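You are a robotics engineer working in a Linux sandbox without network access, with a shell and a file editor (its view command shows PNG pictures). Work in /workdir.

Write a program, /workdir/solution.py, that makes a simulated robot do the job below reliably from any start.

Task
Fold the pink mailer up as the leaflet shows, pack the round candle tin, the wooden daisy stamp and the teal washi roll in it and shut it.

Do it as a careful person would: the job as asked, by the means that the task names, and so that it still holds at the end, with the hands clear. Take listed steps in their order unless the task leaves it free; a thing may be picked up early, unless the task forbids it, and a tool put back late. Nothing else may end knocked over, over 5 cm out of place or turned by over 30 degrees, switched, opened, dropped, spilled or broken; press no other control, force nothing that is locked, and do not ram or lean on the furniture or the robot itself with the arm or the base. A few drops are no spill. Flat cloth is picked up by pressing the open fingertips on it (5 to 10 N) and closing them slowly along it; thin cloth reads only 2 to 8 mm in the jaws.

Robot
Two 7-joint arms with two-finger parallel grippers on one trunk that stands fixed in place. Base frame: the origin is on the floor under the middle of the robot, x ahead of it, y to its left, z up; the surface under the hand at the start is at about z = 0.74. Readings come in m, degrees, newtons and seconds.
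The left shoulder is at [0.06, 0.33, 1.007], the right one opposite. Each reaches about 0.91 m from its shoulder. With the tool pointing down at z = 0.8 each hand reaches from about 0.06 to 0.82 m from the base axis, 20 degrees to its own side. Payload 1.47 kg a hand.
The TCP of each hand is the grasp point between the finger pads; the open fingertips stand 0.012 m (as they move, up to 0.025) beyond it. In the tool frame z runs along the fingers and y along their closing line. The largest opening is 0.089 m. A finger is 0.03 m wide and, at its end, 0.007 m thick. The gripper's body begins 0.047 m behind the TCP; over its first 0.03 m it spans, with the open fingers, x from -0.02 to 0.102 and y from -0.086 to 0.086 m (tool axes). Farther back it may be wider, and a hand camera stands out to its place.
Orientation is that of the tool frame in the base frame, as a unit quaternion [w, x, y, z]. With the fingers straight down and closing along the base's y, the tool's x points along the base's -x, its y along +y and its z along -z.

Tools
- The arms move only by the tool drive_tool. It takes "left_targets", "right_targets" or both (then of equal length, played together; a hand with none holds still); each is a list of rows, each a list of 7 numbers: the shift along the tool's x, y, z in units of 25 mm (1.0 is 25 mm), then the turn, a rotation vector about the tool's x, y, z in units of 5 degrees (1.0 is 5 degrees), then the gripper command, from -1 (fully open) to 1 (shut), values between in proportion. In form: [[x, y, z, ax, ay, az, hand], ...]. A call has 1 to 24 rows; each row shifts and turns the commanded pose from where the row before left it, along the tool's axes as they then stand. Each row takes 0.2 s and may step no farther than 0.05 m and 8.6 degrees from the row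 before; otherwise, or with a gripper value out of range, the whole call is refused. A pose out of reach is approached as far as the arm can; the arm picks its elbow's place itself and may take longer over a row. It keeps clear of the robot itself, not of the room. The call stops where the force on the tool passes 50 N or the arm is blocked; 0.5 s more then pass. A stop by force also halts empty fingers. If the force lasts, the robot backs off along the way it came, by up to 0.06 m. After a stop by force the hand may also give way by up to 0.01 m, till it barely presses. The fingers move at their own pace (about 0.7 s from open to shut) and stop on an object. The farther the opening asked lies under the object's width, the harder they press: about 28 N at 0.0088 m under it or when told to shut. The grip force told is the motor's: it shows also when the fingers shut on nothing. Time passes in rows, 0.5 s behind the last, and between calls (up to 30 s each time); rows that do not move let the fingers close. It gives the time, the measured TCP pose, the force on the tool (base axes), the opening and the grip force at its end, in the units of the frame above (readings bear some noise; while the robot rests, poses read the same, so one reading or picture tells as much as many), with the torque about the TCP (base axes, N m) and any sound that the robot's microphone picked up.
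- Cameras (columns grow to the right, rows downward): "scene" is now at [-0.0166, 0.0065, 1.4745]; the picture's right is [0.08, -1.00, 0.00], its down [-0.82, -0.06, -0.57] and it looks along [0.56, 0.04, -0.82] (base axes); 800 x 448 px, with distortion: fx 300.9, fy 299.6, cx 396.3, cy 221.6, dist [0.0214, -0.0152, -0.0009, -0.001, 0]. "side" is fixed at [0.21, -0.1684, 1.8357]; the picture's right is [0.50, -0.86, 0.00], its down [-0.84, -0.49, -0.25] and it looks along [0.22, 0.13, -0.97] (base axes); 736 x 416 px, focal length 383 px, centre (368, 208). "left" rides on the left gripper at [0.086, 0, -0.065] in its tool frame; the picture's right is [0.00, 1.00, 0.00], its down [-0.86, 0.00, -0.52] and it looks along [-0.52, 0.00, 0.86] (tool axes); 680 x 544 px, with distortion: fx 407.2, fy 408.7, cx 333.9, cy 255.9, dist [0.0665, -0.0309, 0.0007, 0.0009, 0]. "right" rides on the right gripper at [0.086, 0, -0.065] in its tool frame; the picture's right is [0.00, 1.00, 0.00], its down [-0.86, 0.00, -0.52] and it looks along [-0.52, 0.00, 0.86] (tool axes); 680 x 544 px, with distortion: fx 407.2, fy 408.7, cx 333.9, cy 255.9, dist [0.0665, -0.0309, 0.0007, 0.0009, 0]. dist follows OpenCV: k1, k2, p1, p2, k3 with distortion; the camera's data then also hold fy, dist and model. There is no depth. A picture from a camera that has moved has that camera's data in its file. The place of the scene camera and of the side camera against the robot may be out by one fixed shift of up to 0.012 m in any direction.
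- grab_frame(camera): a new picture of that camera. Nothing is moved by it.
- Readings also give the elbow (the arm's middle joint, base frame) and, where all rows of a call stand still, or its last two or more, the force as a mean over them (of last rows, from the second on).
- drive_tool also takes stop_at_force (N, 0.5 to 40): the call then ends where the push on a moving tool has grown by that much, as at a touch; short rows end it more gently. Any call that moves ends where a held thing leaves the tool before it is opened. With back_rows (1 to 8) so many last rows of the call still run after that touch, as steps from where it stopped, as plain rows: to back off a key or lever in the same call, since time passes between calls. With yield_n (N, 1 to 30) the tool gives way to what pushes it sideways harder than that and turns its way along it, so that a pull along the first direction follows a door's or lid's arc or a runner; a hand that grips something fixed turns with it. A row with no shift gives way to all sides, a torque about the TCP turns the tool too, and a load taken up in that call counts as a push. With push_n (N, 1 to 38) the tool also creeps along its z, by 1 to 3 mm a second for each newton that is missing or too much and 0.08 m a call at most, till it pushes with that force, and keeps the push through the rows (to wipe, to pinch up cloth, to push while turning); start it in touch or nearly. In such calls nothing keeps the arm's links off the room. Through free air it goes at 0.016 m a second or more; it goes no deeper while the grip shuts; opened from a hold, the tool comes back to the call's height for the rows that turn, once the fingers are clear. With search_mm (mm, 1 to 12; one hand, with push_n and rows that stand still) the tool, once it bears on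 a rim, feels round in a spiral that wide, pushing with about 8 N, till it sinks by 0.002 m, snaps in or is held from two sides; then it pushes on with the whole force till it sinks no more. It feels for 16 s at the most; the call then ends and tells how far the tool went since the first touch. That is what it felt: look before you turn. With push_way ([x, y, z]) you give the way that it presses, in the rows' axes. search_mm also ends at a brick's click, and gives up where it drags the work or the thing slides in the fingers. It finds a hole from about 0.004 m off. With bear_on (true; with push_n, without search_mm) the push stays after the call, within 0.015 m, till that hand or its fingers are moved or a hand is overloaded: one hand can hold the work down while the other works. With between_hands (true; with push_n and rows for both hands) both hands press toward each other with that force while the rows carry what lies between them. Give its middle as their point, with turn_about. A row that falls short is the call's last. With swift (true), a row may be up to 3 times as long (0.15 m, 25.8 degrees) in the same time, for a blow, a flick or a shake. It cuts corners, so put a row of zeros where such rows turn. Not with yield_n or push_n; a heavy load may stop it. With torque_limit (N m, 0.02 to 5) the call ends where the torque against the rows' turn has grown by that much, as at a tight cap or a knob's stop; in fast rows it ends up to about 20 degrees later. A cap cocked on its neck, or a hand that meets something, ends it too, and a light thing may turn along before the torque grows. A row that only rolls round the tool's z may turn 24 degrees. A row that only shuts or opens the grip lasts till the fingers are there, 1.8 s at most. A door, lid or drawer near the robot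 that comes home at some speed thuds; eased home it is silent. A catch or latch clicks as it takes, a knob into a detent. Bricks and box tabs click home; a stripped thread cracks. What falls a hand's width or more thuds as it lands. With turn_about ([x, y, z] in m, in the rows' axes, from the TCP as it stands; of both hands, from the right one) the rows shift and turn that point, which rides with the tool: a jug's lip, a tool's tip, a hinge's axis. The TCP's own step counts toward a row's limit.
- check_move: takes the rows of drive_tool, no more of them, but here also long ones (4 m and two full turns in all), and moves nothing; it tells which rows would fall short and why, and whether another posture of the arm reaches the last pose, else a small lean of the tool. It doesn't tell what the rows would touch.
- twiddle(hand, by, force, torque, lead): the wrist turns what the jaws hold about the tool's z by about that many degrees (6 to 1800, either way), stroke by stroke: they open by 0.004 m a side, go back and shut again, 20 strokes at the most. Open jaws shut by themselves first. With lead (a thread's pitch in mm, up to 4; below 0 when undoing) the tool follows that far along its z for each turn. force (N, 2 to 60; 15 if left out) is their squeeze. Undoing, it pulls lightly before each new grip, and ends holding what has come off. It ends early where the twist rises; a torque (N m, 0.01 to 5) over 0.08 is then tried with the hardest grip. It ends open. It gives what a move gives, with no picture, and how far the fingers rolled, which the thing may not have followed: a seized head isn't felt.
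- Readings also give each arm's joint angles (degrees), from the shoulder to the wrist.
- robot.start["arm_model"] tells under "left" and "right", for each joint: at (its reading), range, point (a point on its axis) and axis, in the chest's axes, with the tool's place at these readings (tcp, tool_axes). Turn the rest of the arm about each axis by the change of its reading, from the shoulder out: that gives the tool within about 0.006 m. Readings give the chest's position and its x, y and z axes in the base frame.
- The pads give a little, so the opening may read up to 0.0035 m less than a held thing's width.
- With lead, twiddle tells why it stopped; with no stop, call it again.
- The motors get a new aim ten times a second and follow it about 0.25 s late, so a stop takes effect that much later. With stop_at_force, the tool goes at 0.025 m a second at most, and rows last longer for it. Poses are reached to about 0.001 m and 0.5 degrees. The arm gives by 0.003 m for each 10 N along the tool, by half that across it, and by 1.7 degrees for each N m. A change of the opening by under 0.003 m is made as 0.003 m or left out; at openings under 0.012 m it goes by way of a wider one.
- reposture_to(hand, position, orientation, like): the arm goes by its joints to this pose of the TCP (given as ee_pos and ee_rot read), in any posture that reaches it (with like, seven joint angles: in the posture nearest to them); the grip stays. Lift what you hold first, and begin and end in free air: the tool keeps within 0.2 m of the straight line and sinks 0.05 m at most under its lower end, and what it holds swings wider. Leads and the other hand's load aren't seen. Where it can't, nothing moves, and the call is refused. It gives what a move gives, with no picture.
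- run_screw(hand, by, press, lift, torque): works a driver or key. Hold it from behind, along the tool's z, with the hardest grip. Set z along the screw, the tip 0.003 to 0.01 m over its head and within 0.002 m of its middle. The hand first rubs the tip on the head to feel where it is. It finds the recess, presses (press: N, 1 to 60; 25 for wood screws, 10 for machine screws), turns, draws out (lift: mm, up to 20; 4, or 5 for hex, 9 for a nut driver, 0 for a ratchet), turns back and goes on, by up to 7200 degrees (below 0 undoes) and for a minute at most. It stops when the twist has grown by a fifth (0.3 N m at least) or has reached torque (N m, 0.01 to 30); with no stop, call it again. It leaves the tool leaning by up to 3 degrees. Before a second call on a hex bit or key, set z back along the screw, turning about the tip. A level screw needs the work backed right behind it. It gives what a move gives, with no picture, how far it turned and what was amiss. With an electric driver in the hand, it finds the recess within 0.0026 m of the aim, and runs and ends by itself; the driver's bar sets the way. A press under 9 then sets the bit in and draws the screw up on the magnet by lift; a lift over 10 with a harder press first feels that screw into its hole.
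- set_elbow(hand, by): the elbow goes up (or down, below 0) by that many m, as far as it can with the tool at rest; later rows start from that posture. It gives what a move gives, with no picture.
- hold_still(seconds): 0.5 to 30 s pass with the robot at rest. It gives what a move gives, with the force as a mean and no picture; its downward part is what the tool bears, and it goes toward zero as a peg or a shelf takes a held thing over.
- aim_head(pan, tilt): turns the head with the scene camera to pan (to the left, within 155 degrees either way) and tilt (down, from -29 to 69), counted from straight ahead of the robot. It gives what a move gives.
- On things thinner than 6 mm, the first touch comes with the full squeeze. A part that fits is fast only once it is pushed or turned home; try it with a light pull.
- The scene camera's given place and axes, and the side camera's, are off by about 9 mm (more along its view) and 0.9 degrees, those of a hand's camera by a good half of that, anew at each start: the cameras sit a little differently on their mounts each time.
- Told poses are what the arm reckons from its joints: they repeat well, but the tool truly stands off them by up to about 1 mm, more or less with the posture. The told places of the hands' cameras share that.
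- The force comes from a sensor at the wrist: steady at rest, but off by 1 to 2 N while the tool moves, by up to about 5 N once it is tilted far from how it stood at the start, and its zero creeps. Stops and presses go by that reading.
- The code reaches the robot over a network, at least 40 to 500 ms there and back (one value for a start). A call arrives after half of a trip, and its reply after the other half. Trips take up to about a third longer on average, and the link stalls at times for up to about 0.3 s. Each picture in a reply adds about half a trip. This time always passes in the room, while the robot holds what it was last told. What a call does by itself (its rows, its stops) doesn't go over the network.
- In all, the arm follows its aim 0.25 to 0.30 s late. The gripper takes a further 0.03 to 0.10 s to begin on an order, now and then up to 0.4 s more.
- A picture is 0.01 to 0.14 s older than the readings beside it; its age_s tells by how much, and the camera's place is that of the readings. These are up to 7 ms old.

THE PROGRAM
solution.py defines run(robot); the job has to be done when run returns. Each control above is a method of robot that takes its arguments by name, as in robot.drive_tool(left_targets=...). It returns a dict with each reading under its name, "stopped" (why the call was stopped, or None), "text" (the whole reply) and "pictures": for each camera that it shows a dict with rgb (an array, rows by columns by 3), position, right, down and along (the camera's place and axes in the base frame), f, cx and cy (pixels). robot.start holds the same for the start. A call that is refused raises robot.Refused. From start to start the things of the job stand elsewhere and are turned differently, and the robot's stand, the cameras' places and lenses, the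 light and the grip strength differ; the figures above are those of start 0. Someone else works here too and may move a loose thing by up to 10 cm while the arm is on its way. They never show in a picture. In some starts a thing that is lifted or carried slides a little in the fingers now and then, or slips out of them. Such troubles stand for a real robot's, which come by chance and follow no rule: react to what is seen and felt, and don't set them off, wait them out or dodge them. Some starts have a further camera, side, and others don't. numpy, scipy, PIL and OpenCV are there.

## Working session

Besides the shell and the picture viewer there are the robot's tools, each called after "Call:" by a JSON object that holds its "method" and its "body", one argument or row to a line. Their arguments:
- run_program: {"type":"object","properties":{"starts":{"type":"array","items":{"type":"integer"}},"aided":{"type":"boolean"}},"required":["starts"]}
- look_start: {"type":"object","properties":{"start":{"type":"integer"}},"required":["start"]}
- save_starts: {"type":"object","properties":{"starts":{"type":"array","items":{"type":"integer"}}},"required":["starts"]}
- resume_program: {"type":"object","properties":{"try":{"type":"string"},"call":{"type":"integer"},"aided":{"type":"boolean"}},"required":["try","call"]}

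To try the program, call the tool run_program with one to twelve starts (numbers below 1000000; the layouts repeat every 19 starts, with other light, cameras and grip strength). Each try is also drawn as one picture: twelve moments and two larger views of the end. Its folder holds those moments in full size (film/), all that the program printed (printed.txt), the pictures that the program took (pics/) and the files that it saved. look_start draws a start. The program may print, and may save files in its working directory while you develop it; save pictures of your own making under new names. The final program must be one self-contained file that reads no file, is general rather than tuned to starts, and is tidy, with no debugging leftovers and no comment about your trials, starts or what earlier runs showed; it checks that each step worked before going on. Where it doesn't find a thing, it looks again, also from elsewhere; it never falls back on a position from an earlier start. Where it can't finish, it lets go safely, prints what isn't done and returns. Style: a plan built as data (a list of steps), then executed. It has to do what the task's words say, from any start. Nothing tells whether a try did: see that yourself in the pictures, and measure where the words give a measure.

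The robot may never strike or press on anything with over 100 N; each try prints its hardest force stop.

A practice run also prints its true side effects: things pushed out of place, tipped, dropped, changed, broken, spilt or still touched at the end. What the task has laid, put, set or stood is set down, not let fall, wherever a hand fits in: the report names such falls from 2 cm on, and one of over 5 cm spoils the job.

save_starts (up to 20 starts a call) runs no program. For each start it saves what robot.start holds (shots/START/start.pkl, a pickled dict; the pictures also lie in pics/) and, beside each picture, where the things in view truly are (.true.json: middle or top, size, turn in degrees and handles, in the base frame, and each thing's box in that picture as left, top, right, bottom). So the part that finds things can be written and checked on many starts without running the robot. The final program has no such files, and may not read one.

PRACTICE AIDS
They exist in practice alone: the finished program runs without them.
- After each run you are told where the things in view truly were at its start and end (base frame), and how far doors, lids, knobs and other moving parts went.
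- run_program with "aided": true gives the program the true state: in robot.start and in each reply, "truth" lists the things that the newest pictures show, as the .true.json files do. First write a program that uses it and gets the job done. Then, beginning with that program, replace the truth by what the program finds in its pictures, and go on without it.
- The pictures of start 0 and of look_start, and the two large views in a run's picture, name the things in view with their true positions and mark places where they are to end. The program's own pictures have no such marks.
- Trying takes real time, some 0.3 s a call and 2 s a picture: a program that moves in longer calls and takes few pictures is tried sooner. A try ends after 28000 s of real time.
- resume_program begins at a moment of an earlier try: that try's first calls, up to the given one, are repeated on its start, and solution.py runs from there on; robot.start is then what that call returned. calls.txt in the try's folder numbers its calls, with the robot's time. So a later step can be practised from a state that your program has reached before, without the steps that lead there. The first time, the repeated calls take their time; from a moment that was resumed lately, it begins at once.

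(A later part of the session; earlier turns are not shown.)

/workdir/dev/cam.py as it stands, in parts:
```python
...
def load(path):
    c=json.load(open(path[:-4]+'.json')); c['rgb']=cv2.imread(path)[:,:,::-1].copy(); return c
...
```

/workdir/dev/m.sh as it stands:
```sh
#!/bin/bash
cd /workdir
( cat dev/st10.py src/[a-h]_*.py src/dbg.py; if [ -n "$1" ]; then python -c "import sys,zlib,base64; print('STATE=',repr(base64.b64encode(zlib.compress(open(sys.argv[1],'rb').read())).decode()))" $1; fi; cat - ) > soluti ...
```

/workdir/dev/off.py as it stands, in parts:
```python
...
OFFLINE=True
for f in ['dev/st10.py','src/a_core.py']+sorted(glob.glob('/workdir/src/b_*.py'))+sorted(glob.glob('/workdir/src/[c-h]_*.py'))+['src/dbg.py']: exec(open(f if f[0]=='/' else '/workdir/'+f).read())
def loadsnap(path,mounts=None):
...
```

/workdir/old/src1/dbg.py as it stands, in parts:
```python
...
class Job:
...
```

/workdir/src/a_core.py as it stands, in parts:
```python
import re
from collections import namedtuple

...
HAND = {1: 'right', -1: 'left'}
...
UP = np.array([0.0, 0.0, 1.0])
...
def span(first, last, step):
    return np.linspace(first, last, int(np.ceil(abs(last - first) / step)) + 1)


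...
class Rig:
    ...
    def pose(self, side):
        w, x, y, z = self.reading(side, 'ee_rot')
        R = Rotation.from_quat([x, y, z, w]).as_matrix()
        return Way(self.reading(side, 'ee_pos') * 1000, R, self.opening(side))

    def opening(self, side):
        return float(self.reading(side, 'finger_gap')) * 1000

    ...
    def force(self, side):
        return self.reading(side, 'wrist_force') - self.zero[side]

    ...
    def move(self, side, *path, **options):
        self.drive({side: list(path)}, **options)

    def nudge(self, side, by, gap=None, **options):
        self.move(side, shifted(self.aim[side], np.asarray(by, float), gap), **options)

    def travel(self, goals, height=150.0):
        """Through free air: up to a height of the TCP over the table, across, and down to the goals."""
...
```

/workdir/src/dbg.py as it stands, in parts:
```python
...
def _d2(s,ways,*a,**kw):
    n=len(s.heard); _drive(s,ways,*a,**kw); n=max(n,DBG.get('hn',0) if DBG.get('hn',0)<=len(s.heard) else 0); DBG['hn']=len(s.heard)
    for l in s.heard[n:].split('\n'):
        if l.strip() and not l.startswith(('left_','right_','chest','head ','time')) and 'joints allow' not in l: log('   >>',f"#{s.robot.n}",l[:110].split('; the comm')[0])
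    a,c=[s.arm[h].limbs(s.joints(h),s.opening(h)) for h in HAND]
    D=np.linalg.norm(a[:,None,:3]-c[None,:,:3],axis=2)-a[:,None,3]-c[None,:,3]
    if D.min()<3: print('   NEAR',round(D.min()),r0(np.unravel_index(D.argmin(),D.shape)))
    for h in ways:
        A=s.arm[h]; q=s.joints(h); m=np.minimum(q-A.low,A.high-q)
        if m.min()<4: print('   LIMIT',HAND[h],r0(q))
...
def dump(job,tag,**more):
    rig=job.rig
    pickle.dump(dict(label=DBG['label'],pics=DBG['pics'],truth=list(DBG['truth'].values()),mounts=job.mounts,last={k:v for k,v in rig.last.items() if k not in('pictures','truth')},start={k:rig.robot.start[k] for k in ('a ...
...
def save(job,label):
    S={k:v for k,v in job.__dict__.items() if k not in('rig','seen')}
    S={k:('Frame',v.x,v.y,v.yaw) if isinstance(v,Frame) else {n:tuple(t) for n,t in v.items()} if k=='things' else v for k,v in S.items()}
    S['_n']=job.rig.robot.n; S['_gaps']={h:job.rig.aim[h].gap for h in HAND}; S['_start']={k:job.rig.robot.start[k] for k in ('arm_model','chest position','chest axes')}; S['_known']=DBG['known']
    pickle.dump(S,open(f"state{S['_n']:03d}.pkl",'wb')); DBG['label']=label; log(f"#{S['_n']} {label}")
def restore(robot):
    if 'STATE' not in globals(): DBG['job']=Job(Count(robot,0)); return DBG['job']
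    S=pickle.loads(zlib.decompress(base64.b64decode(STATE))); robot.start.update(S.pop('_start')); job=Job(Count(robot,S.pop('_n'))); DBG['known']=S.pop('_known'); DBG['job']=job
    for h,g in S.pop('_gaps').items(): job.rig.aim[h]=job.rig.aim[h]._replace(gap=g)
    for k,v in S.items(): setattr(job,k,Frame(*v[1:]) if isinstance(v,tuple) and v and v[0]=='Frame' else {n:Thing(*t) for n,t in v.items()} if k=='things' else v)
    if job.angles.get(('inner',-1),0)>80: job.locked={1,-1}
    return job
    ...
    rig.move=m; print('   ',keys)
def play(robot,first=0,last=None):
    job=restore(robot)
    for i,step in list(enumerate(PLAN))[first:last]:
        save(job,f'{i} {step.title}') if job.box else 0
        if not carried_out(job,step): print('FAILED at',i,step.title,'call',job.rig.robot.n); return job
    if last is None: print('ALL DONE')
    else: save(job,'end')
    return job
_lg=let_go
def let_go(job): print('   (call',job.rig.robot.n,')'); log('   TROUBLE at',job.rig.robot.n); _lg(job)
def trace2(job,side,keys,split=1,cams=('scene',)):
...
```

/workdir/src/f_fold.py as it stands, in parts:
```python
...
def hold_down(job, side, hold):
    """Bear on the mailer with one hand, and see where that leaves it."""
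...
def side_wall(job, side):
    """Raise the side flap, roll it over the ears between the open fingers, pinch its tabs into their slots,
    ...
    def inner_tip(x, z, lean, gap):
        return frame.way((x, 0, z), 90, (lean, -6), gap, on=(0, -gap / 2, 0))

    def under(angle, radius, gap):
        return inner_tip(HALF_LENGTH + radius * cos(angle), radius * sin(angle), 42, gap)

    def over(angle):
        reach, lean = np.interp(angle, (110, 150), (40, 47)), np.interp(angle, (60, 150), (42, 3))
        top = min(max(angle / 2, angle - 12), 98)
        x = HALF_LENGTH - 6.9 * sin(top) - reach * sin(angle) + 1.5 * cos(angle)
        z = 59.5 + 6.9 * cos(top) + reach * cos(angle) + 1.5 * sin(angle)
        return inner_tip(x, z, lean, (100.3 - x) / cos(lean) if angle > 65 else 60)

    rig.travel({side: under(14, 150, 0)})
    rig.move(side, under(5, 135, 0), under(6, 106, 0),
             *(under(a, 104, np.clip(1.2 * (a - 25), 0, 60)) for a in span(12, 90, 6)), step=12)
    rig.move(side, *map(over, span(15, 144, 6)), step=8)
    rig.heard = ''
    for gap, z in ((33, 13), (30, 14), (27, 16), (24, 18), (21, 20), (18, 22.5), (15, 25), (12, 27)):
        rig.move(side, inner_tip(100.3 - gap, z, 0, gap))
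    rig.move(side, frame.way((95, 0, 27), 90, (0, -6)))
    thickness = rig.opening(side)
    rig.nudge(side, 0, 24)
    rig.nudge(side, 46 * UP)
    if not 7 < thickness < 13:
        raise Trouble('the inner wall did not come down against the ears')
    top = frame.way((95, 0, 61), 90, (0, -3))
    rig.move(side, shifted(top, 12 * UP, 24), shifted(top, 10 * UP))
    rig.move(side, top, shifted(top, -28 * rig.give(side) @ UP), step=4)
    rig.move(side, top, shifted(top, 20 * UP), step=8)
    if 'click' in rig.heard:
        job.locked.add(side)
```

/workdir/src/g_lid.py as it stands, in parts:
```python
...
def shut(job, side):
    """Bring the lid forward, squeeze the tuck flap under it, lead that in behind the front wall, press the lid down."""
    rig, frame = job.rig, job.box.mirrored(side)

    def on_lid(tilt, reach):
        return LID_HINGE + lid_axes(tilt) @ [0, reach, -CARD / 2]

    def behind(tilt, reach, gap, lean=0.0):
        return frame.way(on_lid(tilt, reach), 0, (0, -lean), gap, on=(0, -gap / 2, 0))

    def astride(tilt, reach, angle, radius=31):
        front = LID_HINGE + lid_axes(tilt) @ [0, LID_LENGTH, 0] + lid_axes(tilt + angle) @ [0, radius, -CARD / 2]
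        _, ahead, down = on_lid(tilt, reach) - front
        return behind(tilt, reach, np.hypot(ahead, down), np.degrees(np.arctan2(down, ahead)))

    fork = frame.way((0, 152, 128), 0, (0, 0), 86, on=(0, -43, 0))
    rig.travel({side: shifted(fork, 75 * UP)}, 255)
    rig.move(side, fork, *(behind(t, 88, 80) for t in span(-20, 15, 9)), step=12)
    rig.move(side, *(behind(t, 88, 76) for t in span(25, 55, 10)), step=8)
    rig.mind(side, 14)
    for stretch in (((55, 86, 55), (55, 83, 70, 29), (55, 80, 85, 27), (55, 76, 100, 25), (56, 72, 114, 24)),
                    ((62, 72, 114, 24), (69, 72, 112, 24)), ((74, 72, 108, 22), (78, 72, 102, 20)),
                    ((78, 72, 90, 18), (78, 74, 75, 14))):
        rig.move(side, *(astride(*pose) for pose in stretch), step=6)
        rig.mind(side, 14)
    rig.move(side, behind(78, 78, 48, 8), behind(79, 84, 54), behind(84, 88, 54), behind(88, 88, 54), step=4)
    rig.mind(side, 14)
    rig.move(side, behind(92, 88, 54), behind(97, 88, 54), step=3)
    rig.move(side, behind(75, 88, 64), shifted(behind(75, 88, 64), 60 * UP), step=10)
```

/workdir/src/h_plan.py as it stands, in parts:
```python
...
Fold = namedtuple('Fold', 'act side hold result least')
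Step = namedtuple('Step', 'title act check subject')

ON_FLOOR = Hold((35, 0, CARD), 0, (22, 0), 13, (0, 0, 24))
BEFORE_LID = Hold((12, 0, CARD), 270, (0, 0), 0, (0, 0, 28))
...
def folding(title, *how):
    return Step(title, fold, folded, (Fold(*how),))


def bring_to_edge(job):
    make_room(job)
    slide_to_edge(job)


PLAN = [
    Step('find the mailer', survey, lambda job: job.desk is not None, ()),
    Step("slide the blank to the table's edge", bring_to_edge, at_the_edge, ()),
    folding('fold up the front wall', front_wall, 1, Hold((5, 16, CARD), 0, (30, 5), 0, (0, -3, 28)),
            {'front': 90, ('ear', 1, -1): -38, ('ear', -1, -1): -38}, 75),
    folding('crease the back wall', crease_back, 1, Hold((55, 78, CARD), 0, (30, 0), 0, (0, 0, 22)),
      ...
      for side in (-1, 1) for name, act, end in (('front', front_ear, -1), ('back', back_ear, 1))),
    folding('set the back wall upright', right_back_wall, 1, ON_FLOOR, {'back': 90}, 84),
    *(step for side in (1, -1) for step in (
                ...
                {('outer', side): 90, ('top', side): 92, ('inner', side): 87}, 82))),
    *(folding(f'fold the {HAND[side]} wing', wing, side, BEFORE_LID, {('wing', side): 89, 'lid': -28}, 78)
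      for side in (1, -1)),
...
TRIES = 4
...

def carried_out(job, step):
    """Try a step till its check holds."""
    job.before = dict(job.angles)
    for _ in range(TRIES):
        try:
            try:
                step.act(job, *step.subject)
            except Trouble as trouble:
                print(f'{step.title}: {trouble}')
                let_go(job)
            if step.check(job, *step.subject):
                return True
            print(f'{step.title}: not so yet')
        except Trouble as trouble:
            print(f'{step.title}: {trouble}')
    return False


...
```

View /workdir/v/b.png

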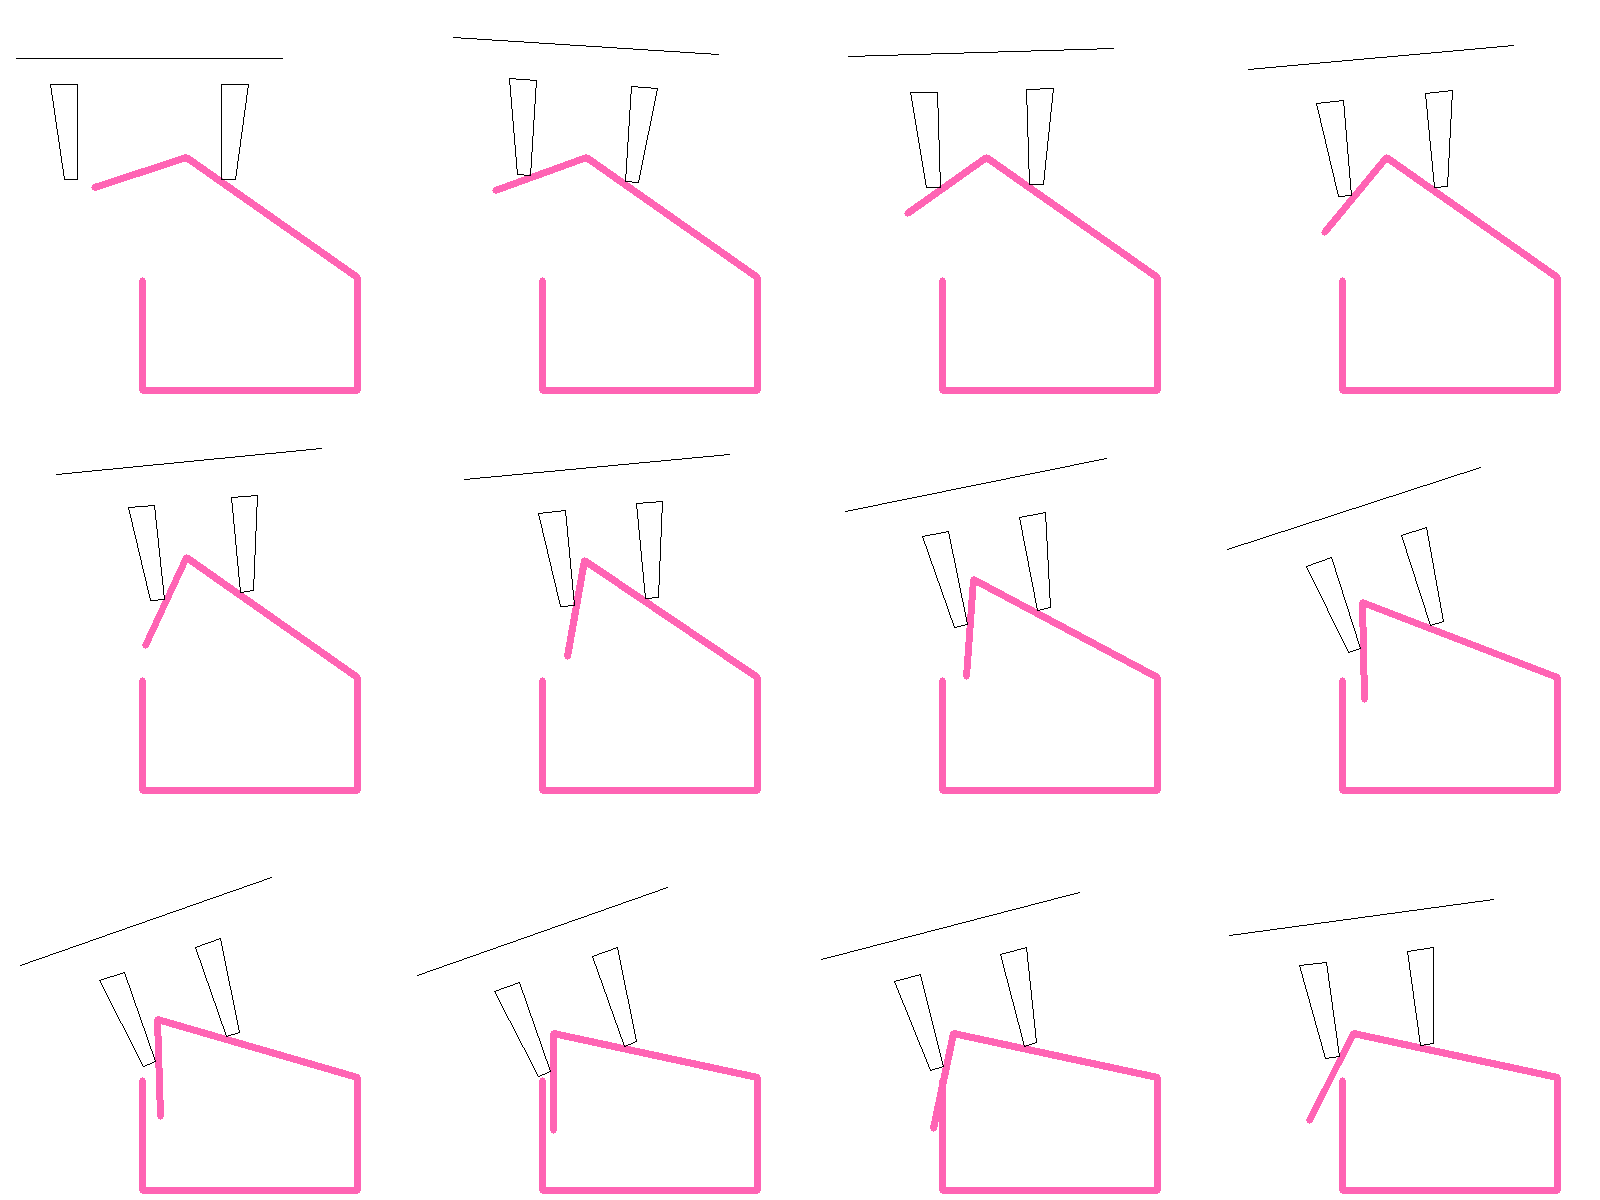

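View /workdir/v/a.png

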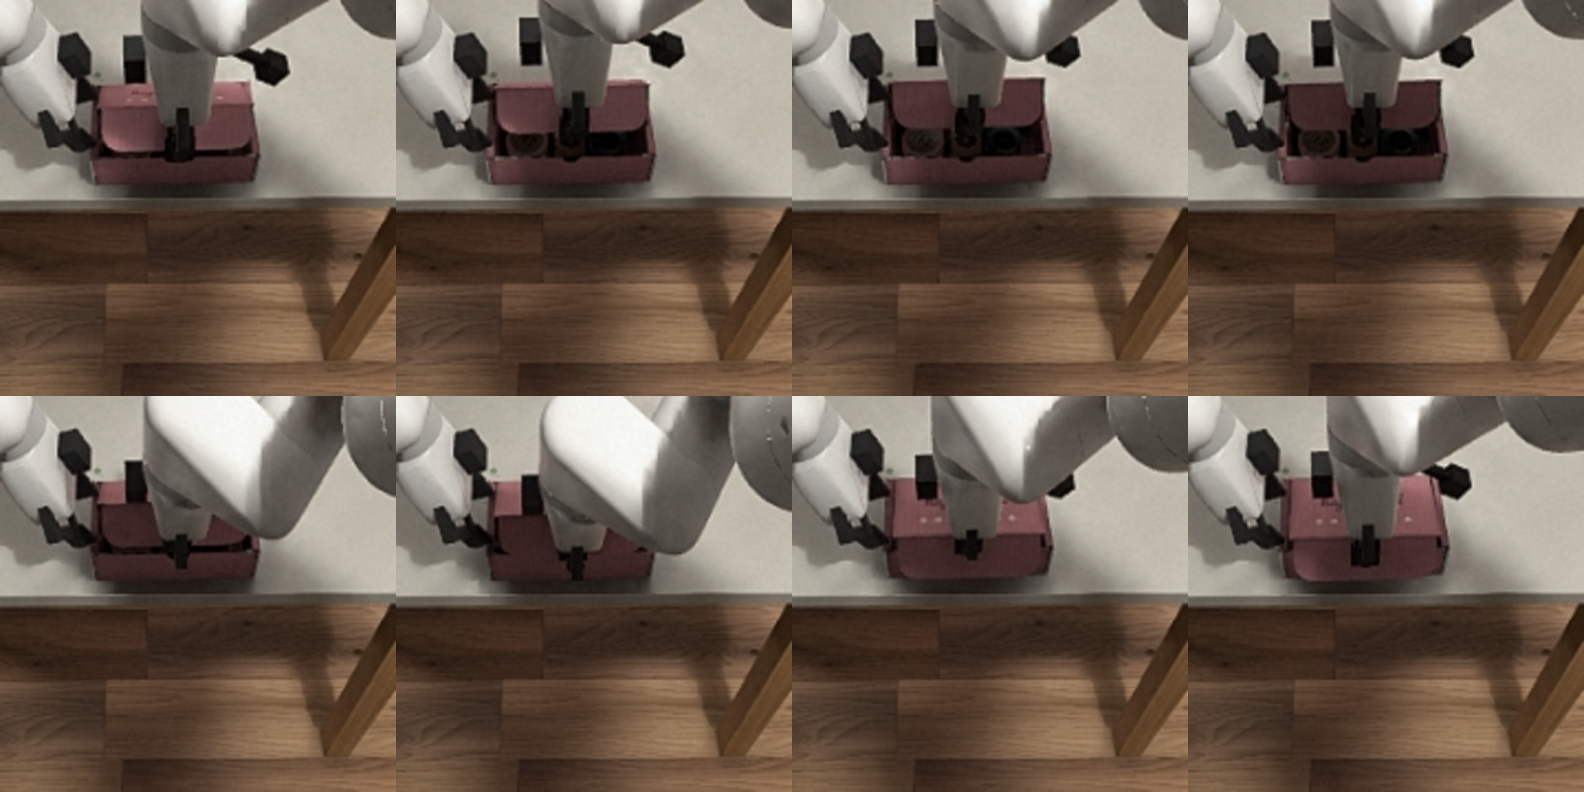

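```bash
cd /workdir; python - <<'E'
p='src/g_lid.py'; s=open(p).read()
s=s.replace('''    rig.move(side, *(behind(t, 88, 76) for t in span(25, 55, 10)), step=8)
''','''    rig.move(side, *(behind(t, 88, 78, 0.6 * (25 - t)) for t in span(25, 55, 10)), behind(55, 88, 50, -18), step=8)
    rig.move(side, behind(55, 88, 50, -16))
''')
open(p,'w').write(s)
p='src/f_fold.py'; s=open(p).read()
s=s.replace('''    rig.travel({side: under(14, 150, 0)})
    rig.move(side, under(5, 135, 0), under(6, 106, 0),
             *(under(a, 104, np.clip(1.2 * (a - 25), 0, 60)) for a in span(12, 90, 6)), step=12)
    rig.move(side, *map(over, span(15, 144, 6)), step=8)
''','''    stood = job.angles.get(('outer', side), 0) > 82
    if job.angles.get(('top', side), 0) + job.angles.get(('inner', side), 0) > 60:
        rig.travel({side: inner_tip(120, 88, 42, 70)})
        rig.move(side, inner_tip(48, 88, 42, 70), *map(over, span(90, 144, 6)), step=8)
    else:
        rig.travel({side: under(14, 150, 0)})
        rig.move(side, under(5, 135, 0), under(6, 106, 0),
                 *(under(a, 104, np.clip(1.2 * (a - 25), 0, 60)) for a in span(12, 90, 6)), step=12)
        rig.move(side, *map(over, span(15, 144, 6)), step=8)
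''')
s=s.replace("    if 'click' in rig.heard:\n","    if stood or 'click' in rig.heard:\n")
open(p,'w').write(s)
p='src/h_plan.py'; s=open(p).read()
a=s.index("    folding('set the back wall upright'"); b=s.index("    *(folding(f'fold the {HAND[side]} wing'")
s=s[:a]+'''    folding('crease the right side', crease_side, 1, None, {('outer', 1): 22}, 12),
    folding('set the back wall upright', right_back_wall, -1, BEFORE_LID, {'back': 90}, 84),
    folding('fold and lock the right side', side_wall, 1, ON_FLOOR, rolled_over(1), 82)._replace(back=1),
    folding('crease the left side', crease_side, -1, None, {('outer', -1): 22}, 12),
    folding('fold and lock the left side', side_wall, -1, ON_FLOOR, rolled_over(-1), 82),
'''+s[b:]
s=s.replace("Step = namedtuple('Step', 'title act check subject')","# A step: what does it, what checks it, their arguments, and how many steps to go back for another try.\nStep = namedtuple('Step', 'title act check subject back', defaults=((), 0))")
s=s.replace('''def bring_to_edge(job):''','''def rolled_over(side):
    return {('outer', side): 90, ('top', side): 92, ('inner', side): 87}


def bring_to_edge(job):''')
s=s.replace("job.desk is not None, ()),","job.desk is not None),").replace("at_the_edge, ()),","at_the_edge),")
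a=s.index("def carried_out")
s=s[:a]+'''def attempt(job, title, action, *arguments):
    """What an action gives, or False where it ran into trouble."""
    try:
        return action(job, *arguments)
    except (Trouble, job.rig.robot.Refused) as trouble:
        print(f'{title}: {trouble}')
        return False


def execute(job, plan):
    """Do the steps in order, each till its check holds; gives the steps that are left undone."""
    number, failures = 0, Counter()
    while number < len(plan) and failures[number] < TRIES:
        step = plan[number]
        job.before = dict(job.angles)
        if attempt(job, step.title, step.act, *step.subject) is False:
            attempt(job, step.title, let_go)
        if attempt(job, step.title, step.check, *step.subject):
            number += 1
        else:
            print(f'{step.title}: not so yet')
            failures[number] += 1
            number -= step.back if failures[number] < TRIES else 0
    return plan[number:]


def run(robot):
    undone = execute(Job(robot), PLAN)
    print('Not done: ' + '; '.join(step.title for step in undone) if undone else 'The mailer is packed and shut.')
'''
open(p,'w').write(s)
p='src/a_core.py'; s=open(p).read()
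s=s.replace("from collections import namedtuple","from collections import Counter, namedtuple")
open(p,'w').write(s)
p='src/dbg.py'; s=open(p).read()
a=s.index("def play("); b=s.index("_lg=let_go")
s=s[:a]+'''def play(robot,first=0,last=None,prep=None):
    job=restore(robot)
    if prep: prep(job)
    def wrapped(i,step):
        def act(job,*a):
            if job.box: save(job,f'{i} {step.title}')
            return step.act(job,*a)
        return step._replace(act=act)
    left=execute(job,[wrapped(i,st) for i,st in enumerate(PLAN)][first:last])
    if left: print('FAILED at',left[0].title,'call',job.rig.robot.n)
    elif last is None: print('ALL DONE')
    else: save(job,'end')
    return job
'''+s[b:]
open(p,'w').write(s)
import pickle
S=pickle.load(open('runs/080_start0/state280.pkl','rb')); L=pickle.load(open('runs/080_start0/look317.pkl','rb'))
S['_n']=314; S['box']=('Frame',*L['box0']); S['angles']=L['angles0']; pickle.dump(S,open('runs/080_start0/state314.pkl','wb'))
E
dev/m.sh runs/080_start0/state314.pkl <<'E'
def run(robot): play(robot,10)
E
```

```text
(no output)
```

Call:
{"method": "resume_program", "body": {
  "try": "080_start0",
  "call": 314,
  "aided": true
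}}

```text
start 0: the program ran to its end; ended at 944 s after 226 calls; force stops 1, the hardest at 51 N; side effects: none; picture: runs/084_start0/film.png
truly, at the start (base frame, m): pink mailer middle [0.528, 0.032, 0.741], turned -117.0 degrees; round candle tin middle [0.417, -0.233, 0.751], turned -50.0 degrees; pink mailer inside top [0.531, 0.03, 0.743], turned -117.0 degrees; wooden daisy stamp middle [0.438, 0.4, 0.749], turned 62.0 degrees; washi roll middle [0.431, -0.35, 0.748], turned -132.0 degrees; pink mailer front wall middle [0.451, 0.07, 0.741], turned to 0.0 degrees (shut 90.0, open 0.0); pink mailer left front ear middle [0.506, 0.177, 0.741], turned to -0.0 degrees (shut 90.0, open 0.0); pink mailer left outer wall middle [0.585, 0.146, 0.741], turned to -0.0 degrees (shut 90.0, open 0.0); pink mailer left wall top middle [0.599, 0.175, 0.741], turned to 0.0 degrees (shut 90.0, open 0.0); pink mailer right front ear middle [0.399, -0.037, 0.741], turned to -0.0 degrees (shut 90.0, open 0.0); washi roll middle [0.42, 0.31, 0.748], turned 0.0 degrees; pink mailer left inner wall middle [0.614, 0.203, 0.741], turned to 0.0 degrees (shut 90.0, open 0.0); pink mailer back wall middle [0.604, -0.007, 0.741], turned to -0.0 degrees (shut 90.0, open 0.0); pink mailer right outer wall middle [0.47, -0.082, 0.741], turned to -0.0 degrees (shut 90.0, open 0.0); pink mailer left back ear middle [0.657, 0.101, 0.741], turned to 0.0 degrees (shut 90.0, open 0.0); pink mailer right wall top middle [0.456, -0.111, 0.741], turned to 0.0 degrees (shut 90.0, open 0.0)
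truly, at the end (base frame, m): pink mailer middle [0.501, -0.074, 0.741], turned -92.0 degrees; round candle tin middle [0.357, -0.393, 0.751], turned -48.0 degrees; pink mailer inside top [0.505, -0.074, 0.743], turned -92.0 degrees; wooden daisy stamp middle [0.438, 0.4, 0.749], turned 62.0 degrees; washi roll middle [0.452, -0.381, 0.748], turned -132.0 degrees; pink mailer right lid wing middle [0.591, -0.186, 0.844], turned to 0.3 degrees (shut 90.0, open 0.0); pink mailer left lid wing middle [0.6, 0.031, 0.844], turned to 0.2 degrees (shut 90.0, open 0.0); pink mailer right inner wall middle [0.496, -0.183, 0.805], turned to 71.3 degrees (shut 90.0, open 0.0); pink mailer right wall top middle [0.495, -0.209, 0.79], turned to 33.6 degrees (shut 90.0, open 0.0); pink mailer tuck flap middle [0.643, -0.079, 0.907], turned to -0.0 degrees (shut 90.0, open 0.0); pink mailer right back ear middle [0.531, -0.173, 0.771], turned to 82.8 degrees (shut 90.0, open 0.0); pink mailer left back ear middle [0.539, 0.024, 0.771], turned to 81.4 degrees (shut 90.0, open 0.0); pink mailer right outer wall middle [0.496, -0.19, 0.764], turned to 50.5 degrees (shut 90.0, open 0.0); pink mailer left front ear middle [0.469, 0.027, 0.772], turned to 80.3 degrees (shut 90.0, open 0.0); pink mailer right front ear middle [0.461, -0.171, 0.772], turned to 80.7 degrees (shut 90.0, open 0.0); pink mailer lid middle [0.595, -0.077, 0.843], turned to -32.6 degrees (shut 90.0, open 0.0)
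truly, parts that move: pink mailer front wall turns from 90 (shut) to 0 (open) degrees: 0 at the start, 0 to 88.5 on the way, 82.7 at the end; pink mailer left front ear turns from 90 (shut) to 0 (open) degrees: -0 at the start, -0 to 80.4 on the way, 80.3 at the end; pink mailer left outer wall turns from 90 (shut) to 0 (open) degrees: -0 at the start, -0 to 2.8 on the way, 0.2 at the end; pink mailer left wall top turns from 90 (shut) to 0 (open) degrees: 0 at the start, 0 to 0 on the way, 0 at the end; pink mailer right front ear turns from 90 (shut) to 0 (open) degrees: -0 at the start, -0 to 97.7 on the way, 80.7 at the end; pink mailer left inner wall turns from 90 (shut) to 0 (open) degrees: 0 at the start, 0 to 0 on the way, -0 at the end; pink mailer back wall turns from 90 (shut) to 0 (open) degrees: -0 at the start, -0 to 92.4 on the way, 85.4 at the end; pink mailer right outer wall turns from 90 (shut) to 0 (open) degrees: -0 at the start, -0 to 91.2 on the way, 50.5 at the end
fold and lock the right side: not so yet
fold and lock the right side: not so yet
fold and lock the right side: not so yet
fold and lock the right side: not so yet
FAILED at fold and lock the right side call 540
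```

```bash
cd /workdir; cut -c1-170 runs/084_start0/log.txt | head -40; dev/m.sh runs/084_start0/state335.pkl <<'E'
@guarded
def run(robot):
    job=restore(robot); rig=job.rig
    hold_down(job,-1,ON_FLOOR)
    trace2(job,1,'oR tR iR F B eRF eRB',2,('scene',))
    side_wall(job,1)
E
ls runs/084_start0/state*
```

```text
#314 10 set the back wall upright
   >> #316 stops so far: 1, the hardest at 51 Ntime: 554.6
   >> #316 stops so far: 1, the hardest at 51 N
 #318 [501, -77, -92] err [-1.0, 0.4, -0.8] F=83 iR=65(47) oR=51 tR=35(52) 
   >> #319 stops so far: 1, the hardest at 51 N
   >> #320 stops so far: 1, the hardest at 51 N
   >> #321 stops so far: 1, the hardest at 51 N
   >> #322 stops so far: 1, the hardest at 51 N
 #324 [501, -77, -92] err [-1.1, 0.2, -0.9] iR=65(47) tR=35(52) 
   >> #326 stops so far: 1, the hardest at 51 Ntime: 567.9
   >> #326 stops so far: 1, the hardest at 51 N
   >> #327 stops so far: 1, the hardest at 51 N
   >> #328 stops so far: 1, the hardest at 51 N
   >> #329 stops so far: 1, the hardest at 51 N
   >> #331 stops so far: 1, the hardest at 51 Ntime: 581.9
   >> #331 stops so far: 1, the hardest at 51 N
   >> #332 stops so far: 1, the hardest at 51 N
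   >> #334 stops so far: 1, the hardest at 51 Ntime: 593.5
   >> #334 stops so far: 1, the hardest at 51 N
 #337 [501, -77, -92] err [-1.1, 0.5, -0.7] iR=65(47) tR=35(53) eRB=85 ~B=89
#337 11 fold and lock the right side
   >> #338 stops so far: 1, the hardest at 51 N
 #340 [501, -77, -92] err [-1.1, 0.7, -1.0] B=88 iR=65(47) 
   >> #341 stops so far: 1, the hardest at 51 N
   >> #342 stops so far: 1, the hardest at 51 N
   >> #343 stops so far: 1, the hardest at 51 N
   >> #344 stops so far: 1, the hardest at 51 N
 #346 [501, -77, -92] err [-1.3, 1.2, -1.1]  
   >> #347 stops so far: 1, the hardest at 51 N
   >> #348 stops so far: 1, the hardest at 51 N
   LEFT 349 row 1 (right hand): t
   >> #350 stops so far: 1, the hardest at 51 N
   >> #351 stops so far: 1, the hardest at 51 N
   >> #352 stops so far: 1, the hardest at 51 N
   >> #353 stops so far: 1, the hardest at 51 N
   >> #354 stops so far: 1, the hardest at 51 N
   >> #355 stops so far: 1, the hardest at 51 N
   >> #356 stops so far: 1, the hardest at 51 N
   >> #357 stops so far: 1, the hardest at 51 N
   >> #358 stops so far: 1, the hardest at 51 N
runs/084_start0/state314.pkl
runs/084_start0/state337.pkl
runs/084_start0/state370.pkl
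runs/084_start0/state393.pkl
runs/084_start0/state428.pkl
runs/084_start0/state451.pkl
runs/084_start0/state484.pkl
runs/084_start0/state507.pklTraceback (most recent call last):
  File "<string>", line 1, in <module>
    import sys,zlib,base64; print('STATE=',repr(base64.b64encode(zlib.compress(open(sys.argv[1],'rb').read())).decode()))
                                                                               ~~~~^^^^^^^^^^^^^^^^^^
FileNotFoundError: [Errno 2] No such file or directory: 'runs/084_start0/state335.pkl'
```

```bash
cd /workdir; sed -i "s/'chest','head ','time'))/'chest','head ','time','stops so far'))/" src/dbg.py; dev/m.sh runs/084_start0/state337.pkl <<'E'
@guarded
def run(robot):
    job=restore(robot); rig=job.rig
    hold_down(job,-1,ON_FLOOR)
    trace2(job,1,'oR tR iR F B eRF eRB',2,('scene',))
    side_wall(job,1)
E
head -n 3 runs/084_start0/calls.txt; grep -n -i "stop" runs/084_start0/calls.txt | head
```

```text
1 1.6 s drive_tool
2 5.0 s reposture_to
3 8.8 s reposture_to
```

Call:
{"method": "resume_program", "body": {
  "try": "084_start0",
  "call": 337,
  "aided": true
}}

```text
start 0: the program ran to its end; ended at 636 s after 50 calls; force stops 0; side effects: wj mailer is still touched; picture: runs/085_start0/film.png
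truly, at the start (base frame, m): pink mailer middle [0.528, 0.032, 0.741], turned -117.0 degrees; round candle tin middle [0.417, -0.233, 0.751], turned -50.0 degrees; pink mailer inside top [0.531, 0.03, 0.743], turned -117.0 degrees; wooden daisy stamp middle [0.438, 0.4, 0.749], turned 62.0 degrees; washi roll middle [0.431, -0.35, 0.748], turned -132.0 degrees; pink mailer front wall middle [0.451, 0.07, 0.741], turned to 0.0 degrees (shut 90.0, open 0.0); pink mailer left front ear middle [0.506, 0.177, 0.741], turned to -0.0 degrees (shut 90.0, open 0.0); pink mailer left outer wall middle [0.585, 0.146, 0.741], turned to -0.0 degrees (shut 90.0, open 0.0); pink mailer left wall top middle [0.599, 0.175, 0.741], turned to 0.0 degrees (shut 90.0, open 0.0); pink mailer right front ear middle [0.399, -0.037, 0.741], turned to -0.0 degrees (shut 90.0, open 0.0); washi roll middle [0.42, 0.31, 0.748], turned 0.0 degrees; pink mailer left inner wall middle [0.614, 0.203, 0.741], turned to 0.0 degrees (shut 90.0, open 0.0); pink mailer back wall middle [0.604, -0.007, 0.741], turned to -0.0 degrees (shut 90.0, open 0.0); pink mailer right outer wall middle [0.47, -0.082, 0.741], turned to -0.0 degrees (shut 90.0, open 0.0); pink mailer left back ear middle [0.657, 0.101, 0.741], turned to 0.0 degrees (shut 90.0, open 0.0); pink mailer right wall top middle [0.456, -0.111, 0.741], turned to 0.0 degrees (shut 90.0, open 0.0)
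truly, at the end (base frame, m): pink mailer middle [0.501, -0.077, 0.741], turned -92.0 degrees; round candle tin middle [0.357, -0.393, 0.751], turned -48.0 degrees; pink mailer inside top [0.505, -0.078, 0.743], turned -92.0 degrees; wooden daisy stamp middle [0.438, 0.4, 0.749], turned 62.0 degrees; washi roll middle [0.452, -0.381, 0.748], turned -132.0 degrees; pink mailer right inner wall middle [0.497, -0.187, 0.806], turned to 69.2 degrees (shut 90.0, open 0.0); pink mailer left front ear middle [0.47, 0.023, 0.772], turned to 80.3 degrees (shut 90.0, open 0.0); pink mailer left back ear middle [0.539, 0.02, 0.771], turned to 81.5 degrees (shut 90.0, open 0.0); pink mailer right wall top middle [0.496, -0.212, 0.79], turned to 33.8 degrees (shut 90.0, open 0.0); pink mailer front wall middle [0.441, -0.075, 0.77], turned to 82.8 degrees (shut 90.0, open 0.0); pink mailer back wall middle [0.56, -0.08, 0.771], turned to 86.7 degrees (shut 90.0, open 0.0); pink mailer right front ear middle [0.462, -0.175, 0.772], turned to 80.9 degrees (shut 90.0, open 0.0); pink mailer right back ear middle [0.531, -0.176, 0.771], turned to 84.0 degrees (shut 90.0, open 0.0); pink mailer right outer wall middle [0.496, -0.194, 0.764], turned to 50.9 degrees (shut 90.0, open 0.0); pink mailer left outer wall middle [0.507, 0.05, 0.742], turned to 0.4 degrees (shut 90.0, open 0.0); pink mailer right lid wing middle [0.589, -0.189, 0.845], turned to 0.3 degrees (shut 90.0, open 0.0)
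truly, parts that move: pink mailer front wall turns from 90 (shut) to 0 (open) degrees: 0 at the start, 0 to 82.8 on the way, 82.8 at the end; pink mailer left front ear turns from 90 (shut) to 0 (open) degrees: -0 at the start, -0 to 80.3 on the way, 80.3 at the end; pink mailer left outer wall turns from 90 (shut) to 0 (open) degrees: -0 at the start, -0 to 0.6 on the way, 0.4 at the end; pink mailer left wall top turns from 90 (shut) to 0 (open) degrees: 0 at the start, 0 to 0 on the way, 0 at the end; pink mailer right front ear turns from 90 (shut) to 0 (open) degrees: -0 at the start, -0 to 90 on the way, 80.9 at the end; pink mailer left inner wall turns from 90 (shut) to 0 (open) degrees: 0 at the start, 0 to 0 on the way, -0 at the end; pink mailer back wall turns from 90 (shut) to 0 (open) degrees: -0 at the start, -0 to 92.4 on the way, 86.7 at the end; pink mailer right outer wall turns from 90 (shut) to 0 (open) degrees: -0 at the start, -0 to 90.4 on the way, 50.9 at the end
    oR tR iR F B eRF eRB
#349 90 35 65 82 87 90 90 [76, 1, 49] [2, 0, 1] 56 [-1, -2, 24] [-1.1, 1.3, -1.1]
#351 90 38 69 82 87 90 90 [76, 0, 42] [2, -1, 0] 54 [-1, -1, 25] [-1.1, 1.3, -1.1]
#353 90 42 75 82 87 90 90 [78, 1, 37] [2, 1, 1] 49 [-1, -1, 24] [-1.1, 1.3, -1.1]
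#355 90 46 82 82 87 90 90 [79, 1, 30] [2, 0, 2] 46 [-1, -2, 25] [-1.1, 1.3, -1.1]
#357 90 50 89 82 87 90 90 [81, 1, 24] [2, 1, 2] 40 [-1, -2, 25] [-1.1, 1.3, -1.1]
#359 90 52 92 82 87 90 90 [82, 1, 21] [2, 1, 2] 38 [-1, -1, 25] [-1.1, 1.3, -1.1]
#361 90 55 98 82 87 90 90 [85, 0, 14] [3, 0, 2] 34 [-1, -1, 24] [-1.1, 1.3, -1.1]
#363 90 55 101 82 87 89 90 [87, 0, 13] [2, 2, 0] 31 [-2, -2, 25] [-1.1, 1.3, -1.1]
#365 90 55 103 82 87 89 90 [88, -1, 14] [2, 2, -1] 28 [-1, -2, 25] [-1.1, 1.3, -1.1]
#367 90 55 105 82 87 90 90 [89, -1, 16] [2, 2, 0] 25 [-1, -2, 25] [-1.1, 1.3, -1.1]
#369 90 56 108 82 87 90 90 [91, -1, 17] [2, 1, 0] 22 [-1, -2, 25] [-1.1, 1.3, -1.1]
#371 90 57 110 82 87 89 90 [92, -1, 20] [2, 1, -1] 19 [-1, -1, 25] [-1.1, 1.3, -1.1]
#373 90 57 113 82 87 90 90 [94, -1, 23] [3, 1, -4] 16 [-1, -1, 25] [-1.1, 1.3, -1.1]
#375 90 58 116 82 87 90 90 [95, -2, 25] [3, 0, -4] 13 [-1, -1, 25] [-1.1, 1.3, -1.1]
#377 90 60 120 82 87 90 90 [97, -1, 25] [4, -1, -2] 9 [-1, -1, 25] [-1.1, 1.3, -1.1]
#379 89 58 109 82 87 89 90 [97, -1, 24] [-2, 1, -1] 24 [-2, -1, 25] [-1.1, 1.3, -1.1]
#381 59 37 72 82 87 82 85 [95, 0, 72] [0, 0, 0] 24 [-1, -1, 25] [-1.1, 1.3, -1.1]
#383 52 37 73 82 87 81 84 [96, 0, 70] [0, 1, 0] 0 [-1, -1, 25] [-1.1, 1.3, -1.1]
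#385 52 33 85 82 87 83 84 [94, 0, 62] [-2, -1, 32] 0 [-1, 0, 24] [-1.1, 1.3, -1.1]
#387 51 34 69 83 87 81 84 [95, 0, 80] [0, 0, -1] 0 [-1, -1, 25] [-1.1, 1.3, -1.1]
```

```bash
cd /workdir; python - <<'E'
p='src/f_fold.py'; s=open(p).read()
s=s.replace('''    thickness = rig.opening(side)
    rig.nudge(side, 0, 24)
''','''    thickness = rig.opening(side)
    for _ in range(6):
        if 'click' in rig.heard or rig.force(side)[2] > 28:
            break
        rig.nudge(side, -3 * UP)
    rig.move(side, rig.pose(side)._replace(gap=24))
''')
open(p,'w').write(s)
E
dev/m.sh runs/084_start0/state337.pkl <<'E'
@guarded
def run(robot):
    job=restore(robot); rig=job.rig
    hold_down(job,-1,ON_FLOOR)
    trace2(job,1,'oR tR iR F B eRF eRB',20,('scene',))
    side_wall(job,1)
    print(job.locked)
E
```

```text
(no output)
```

Call:
{"method": "resume_program", "body": {
  "try": "084_start0",
  "call": 337,
  "aided": true
}}

```text
start 0: the program ran to its end; ended at 642 s after 52 calls; force stops 0; side effects: wj mailer is still touched; picture: runs/086_start0/film.png
truly, at the start (base frame, m): pink mailer middle [0.528, 0.032, 0.741], turned -117.0 degrees; round candle tin middle [0.417, -0.233, 0.751], turned -50.0 degrees; pink mailer inside top [0.531, 0.03, 0.743], turned -117.0 degrees; wooden daisy stamp middle [0.438, 0.4, 0.749], turned 62.0 degrees; washi roll middle [0.431, -0.35, 0.748], turned -132.0 degrees; pink mailer front wall middle [0.451, 0.07, 0.741], turned to 0.0 degrees (shut 90.0, open 0.0); pink mailer left front ear middle [0.506, 0.177, 0.741], turned to -0.0 degrees (shut 90.0, open 0.0); pink mailer left outer wall middle [0.585, 0.146, 0.741], turned to -0.0 degrees (shut 90.0, open 0.0); pink mailer left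 wall top middle [0.599, 0.175, 0.741], turned to 0.0 degrees (shut 90.0, open 0.0); pink mailer right front ear middle [0.399, -0.037, 0.741], turned to -0.0 degrees (shut 90.0, open 0.0); washi roll middle [0.42, 0.31, 0.748], turned 0.0 degrees; pink mailer left inner wall middle [0.614, 0.203, 0.741], turned to 0.0 degrees (shut 90.0, open 0.0); pink mailer back wall middle [0.604, -0.007, 0.741], turned to -0.0 degrees (shut 90.0, open 0.0); pink mailer right outer wall middle [0.47, -0.082, 0.741], turned to -0.0 degrees (shut 90.0, open 0.0); pink mailer left back ear middle [0.657, 0.101, 0.741], turned to 0.0 degrees (shut 90.0, open 0.0); pink mailer right wall top middle [0.456, -0.111, 0.741], turned to 0.0 degrees (shut 90.0, open 0.0)
truly, at the end (base frame, m): pink mailer middle [0.502, -0.077, 0.741], turned -92.0 degrees; round candle tin middle [0.357, -0.393, 0.751], turned -48.0 degrees; pink mailer inside top [0.506, -0.077, 0.743], turned -92.0 degrees; wooden daisy stamp middle [0.438, 0.4, 0.749], turned 62.0 degrees; washi roll middle [0.452, -0.381, 0.748], turned -132.0 degrees; pink mailer right inner wall middle [0.497, -0.186, 0.805], turned to 70.5 degrees (shut 90.0, open 0.0); pink mailer left back ear middle [0.539, 0.02, 0.771], turned to 81.5 degrees (shut 90.0, open 0.0); pink mailer left front ear middle [0.47, 0.024, 0.772], turned to 80.3 degrees (shut 90.0, open 0.0); pink mailer right wall top middle [0.496, -0.211, 0.79], turned to 33.6 degrees (shut 90.0, open 0.0); pink mailer front wall middle [0.442, -0.074, 0.77], turned to 83.0 degrees (shut 90.0, open 0.0); pink mailer back wall middle [0.56, -0.079, 0.771], turned to 86.4 degrees (shut 90.0, open 0.0); pink mailer right front ear middle [0.462, -0.174, 0.772], turned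 to 81.1 degrees (shut 90.0, open 0.0); pink mailer right back ear middle [0.531, -0.176, 0.771], turned to 83.8 degrees (shut 90.0, open 0.0); pink mailer right outer wall middle [0.497, -0.193, 0.764], turned to 51.3 degrees (shut 90.0, open 0.0); pink mailer left outer wall middle [0.507, 0.051, 0.742], turned to 0.4 degrees (shut 90.0, open 0.0); pink mailer right lid wing middle [0.59, -0.189, 0.845], turned to 0.3 degrees (shut 90.0, open 0.0)
truly, parts that move: pink mailer front wall turns from 90 (shut) to 0 (open) degrees: 0 at the start, 0 to 83 on the way, 83 at the end; pink mailer left front ear turns from 90 (shut) to 0 (open) degrees: -0 at the start, -0 to 80.3 on the way, 80.3 at the end; pink mailer left outer wall turns from 90 (shut) to 0 (open) degrees: -0 at the start, -0 to 0.4 on the way, 0.4 at the end; pink mailer left wall top turns from 90 (shut) to 0 (open) degrees: 0 at the start, 0 to 0 on the way, 0 at the end; pink mailer right front ear turns from 90 (shut) to 0 (open) degrees: -0 at the start, -0 to 90 on the way, 81.1 at the end; pink mailer left inner wall turns from 90 (shut) to 0 (open) degrees: 0 at the start, 0 to 0 on the way, -0 at the end; pink mailer back wall turns from 90 (shut) to 0 (open) degrees: -0 at the start, -0 to 88.3 on the way, 86.4 at the end; pink mailer right outer wall turns from 90 (shut) to 0 (open) degrees: -0 at the start, -0 to 90.4 on the way, 51.3 at the end
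    oR tR iR F B eRF eRB
#349 90 52 91 82 87 90 90 [82, 1, 23] [3, 1, 3] 38 [0, -1, 24] [-1.2, 1.3, -1.1]
#351 90 55 98 82 87 90 90 [85, 0, 14] [3, 1, 1] 34 [1, -1, 24] [-1.2, 1.3, -1.1]
#353 90 55 101 82 87 90 90 [86, 0, 14] [2, 2, 0] 30 [0, -1, 24] [-1.2, 1.3, -1.1]
#355 90 55 103 82 87 89 90 [88, -1, 15] [3, 0, 0] 28 [0, -2, 24] [-1.2, 1.3, -1.1]
#357 90 55 105 82 87 90 90 [90, -1, 17] [3, 0, -3] 25 [0, -1, 24] [-1.2, 1.3, -1.1]
#361 89 56 108 82 87 89 89 [91, 0, 19] [0, 0, 0] 21 [-2, -2, 25] [-1.2, 0.3, -1.1]
#363 89 57 110 82 87 89 90 [92, 1, 21] [0, 1, -1] 19 [-2, -2, 25] [-1.2, 0.3, -1.1]
#365 90 57 113 82 87 90 90 [94, 0, 24] [0, 0, -2] 15 [-2, -2, 25] [-1.2, 0.3, -1.1]
#367 90 58 116 82 87 90 90 [95, 1, 25] [0, 0, -1] 13 [-2, -2, 25] [-1.2, 0.3, -1.1]
#369 90 59 120 82 87 90 90 [96, 1, 25] [3, 2, 0] 9 [-2, -2, 25] [-1.2, 0.3, -1.1]
#371 90 59 120 82 87 90 90 [96, 1, 25] [3, -2, 6] 9 [-1, -1, 25] [-1.2, 0.3, -1.1]
#373 90 60 120 82 87 90 90 [96, 1, 25] [4, -5, 13] 9 [-1, -1, 24] [-1.2, 0.3, -1.1]
#375 90 60 120 82 87 90 90 [96, 1, 25] [5, -8, 20] 9 [-1, -1, 24] [-1.2, 0.3, -1.1]
#377 90 61 119 82 87 90 90 [96, 1, 25] [7, -11, 27] 9 [-1, 0, 24] [-1.2, 0.3, -1.1]
#379 90 62 118 82 87 90 90 [96, 2, 23] [7, -10, 29] 10 [-1, 0, 24] [-1.2, 0.3, -1.1]
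#381 90 57 111 82 87 89 90 [96, 3, 22] [-2, 1, -1] 24 [-2, -2, 25] [-1.2, 0.3, -1.1]
#383 61 38 74 82 87 83 86 [96, 3, 68] [0, 1, 0] 24 [-2, -2, 25] [-1.2, 0.3, -1.1]
#385 52 37 73 82 86 81 84 [96, 0, 70] [0, 1, 0] 0 [-2, -2, 25] [-1.2, 0.3, -1.1]
#387 52 33 85 82 86 82 84 [94, 0, 62] [-2, -1, 33] 0 [-2, -1, 24] [-1.2, 0.3, -1.1]
#389 51 34 70 83 86 81 84 [96, 0, 80] [0, 0, 0] 0 [-2, -2, 25] [-1.2, 0.3, -1.1]
set()
```

```bash
cd /workdir; python - <<'E'
p='src/f_fold.py'; s=open(p).read()
s=s.replace('''    for _ in range(6):
        if 'click' in rig.heard or rig.force(side)[2] > 28:
            break
        rig.nudge(side, -3 * UP)
    rig.move(side, rig.pose(side)._replace(gap=24))
''','''    rig.nudge(side, 0, 24)
''')
open(p,'w').write(s)
E
dev/m.sh runs/080_start1/state243.pkl <<'E'
@guarded
def run(robot):
    job=restore(robot); rig=job.rig
    hold_down(job,-1,ON_FLOOR)
    trace2(job,1,'oR tR iR F B eRF eRB',4,('scene',))
    side_wall(job,1)
    print(job.locked)
E
```

```text
(no output)
```

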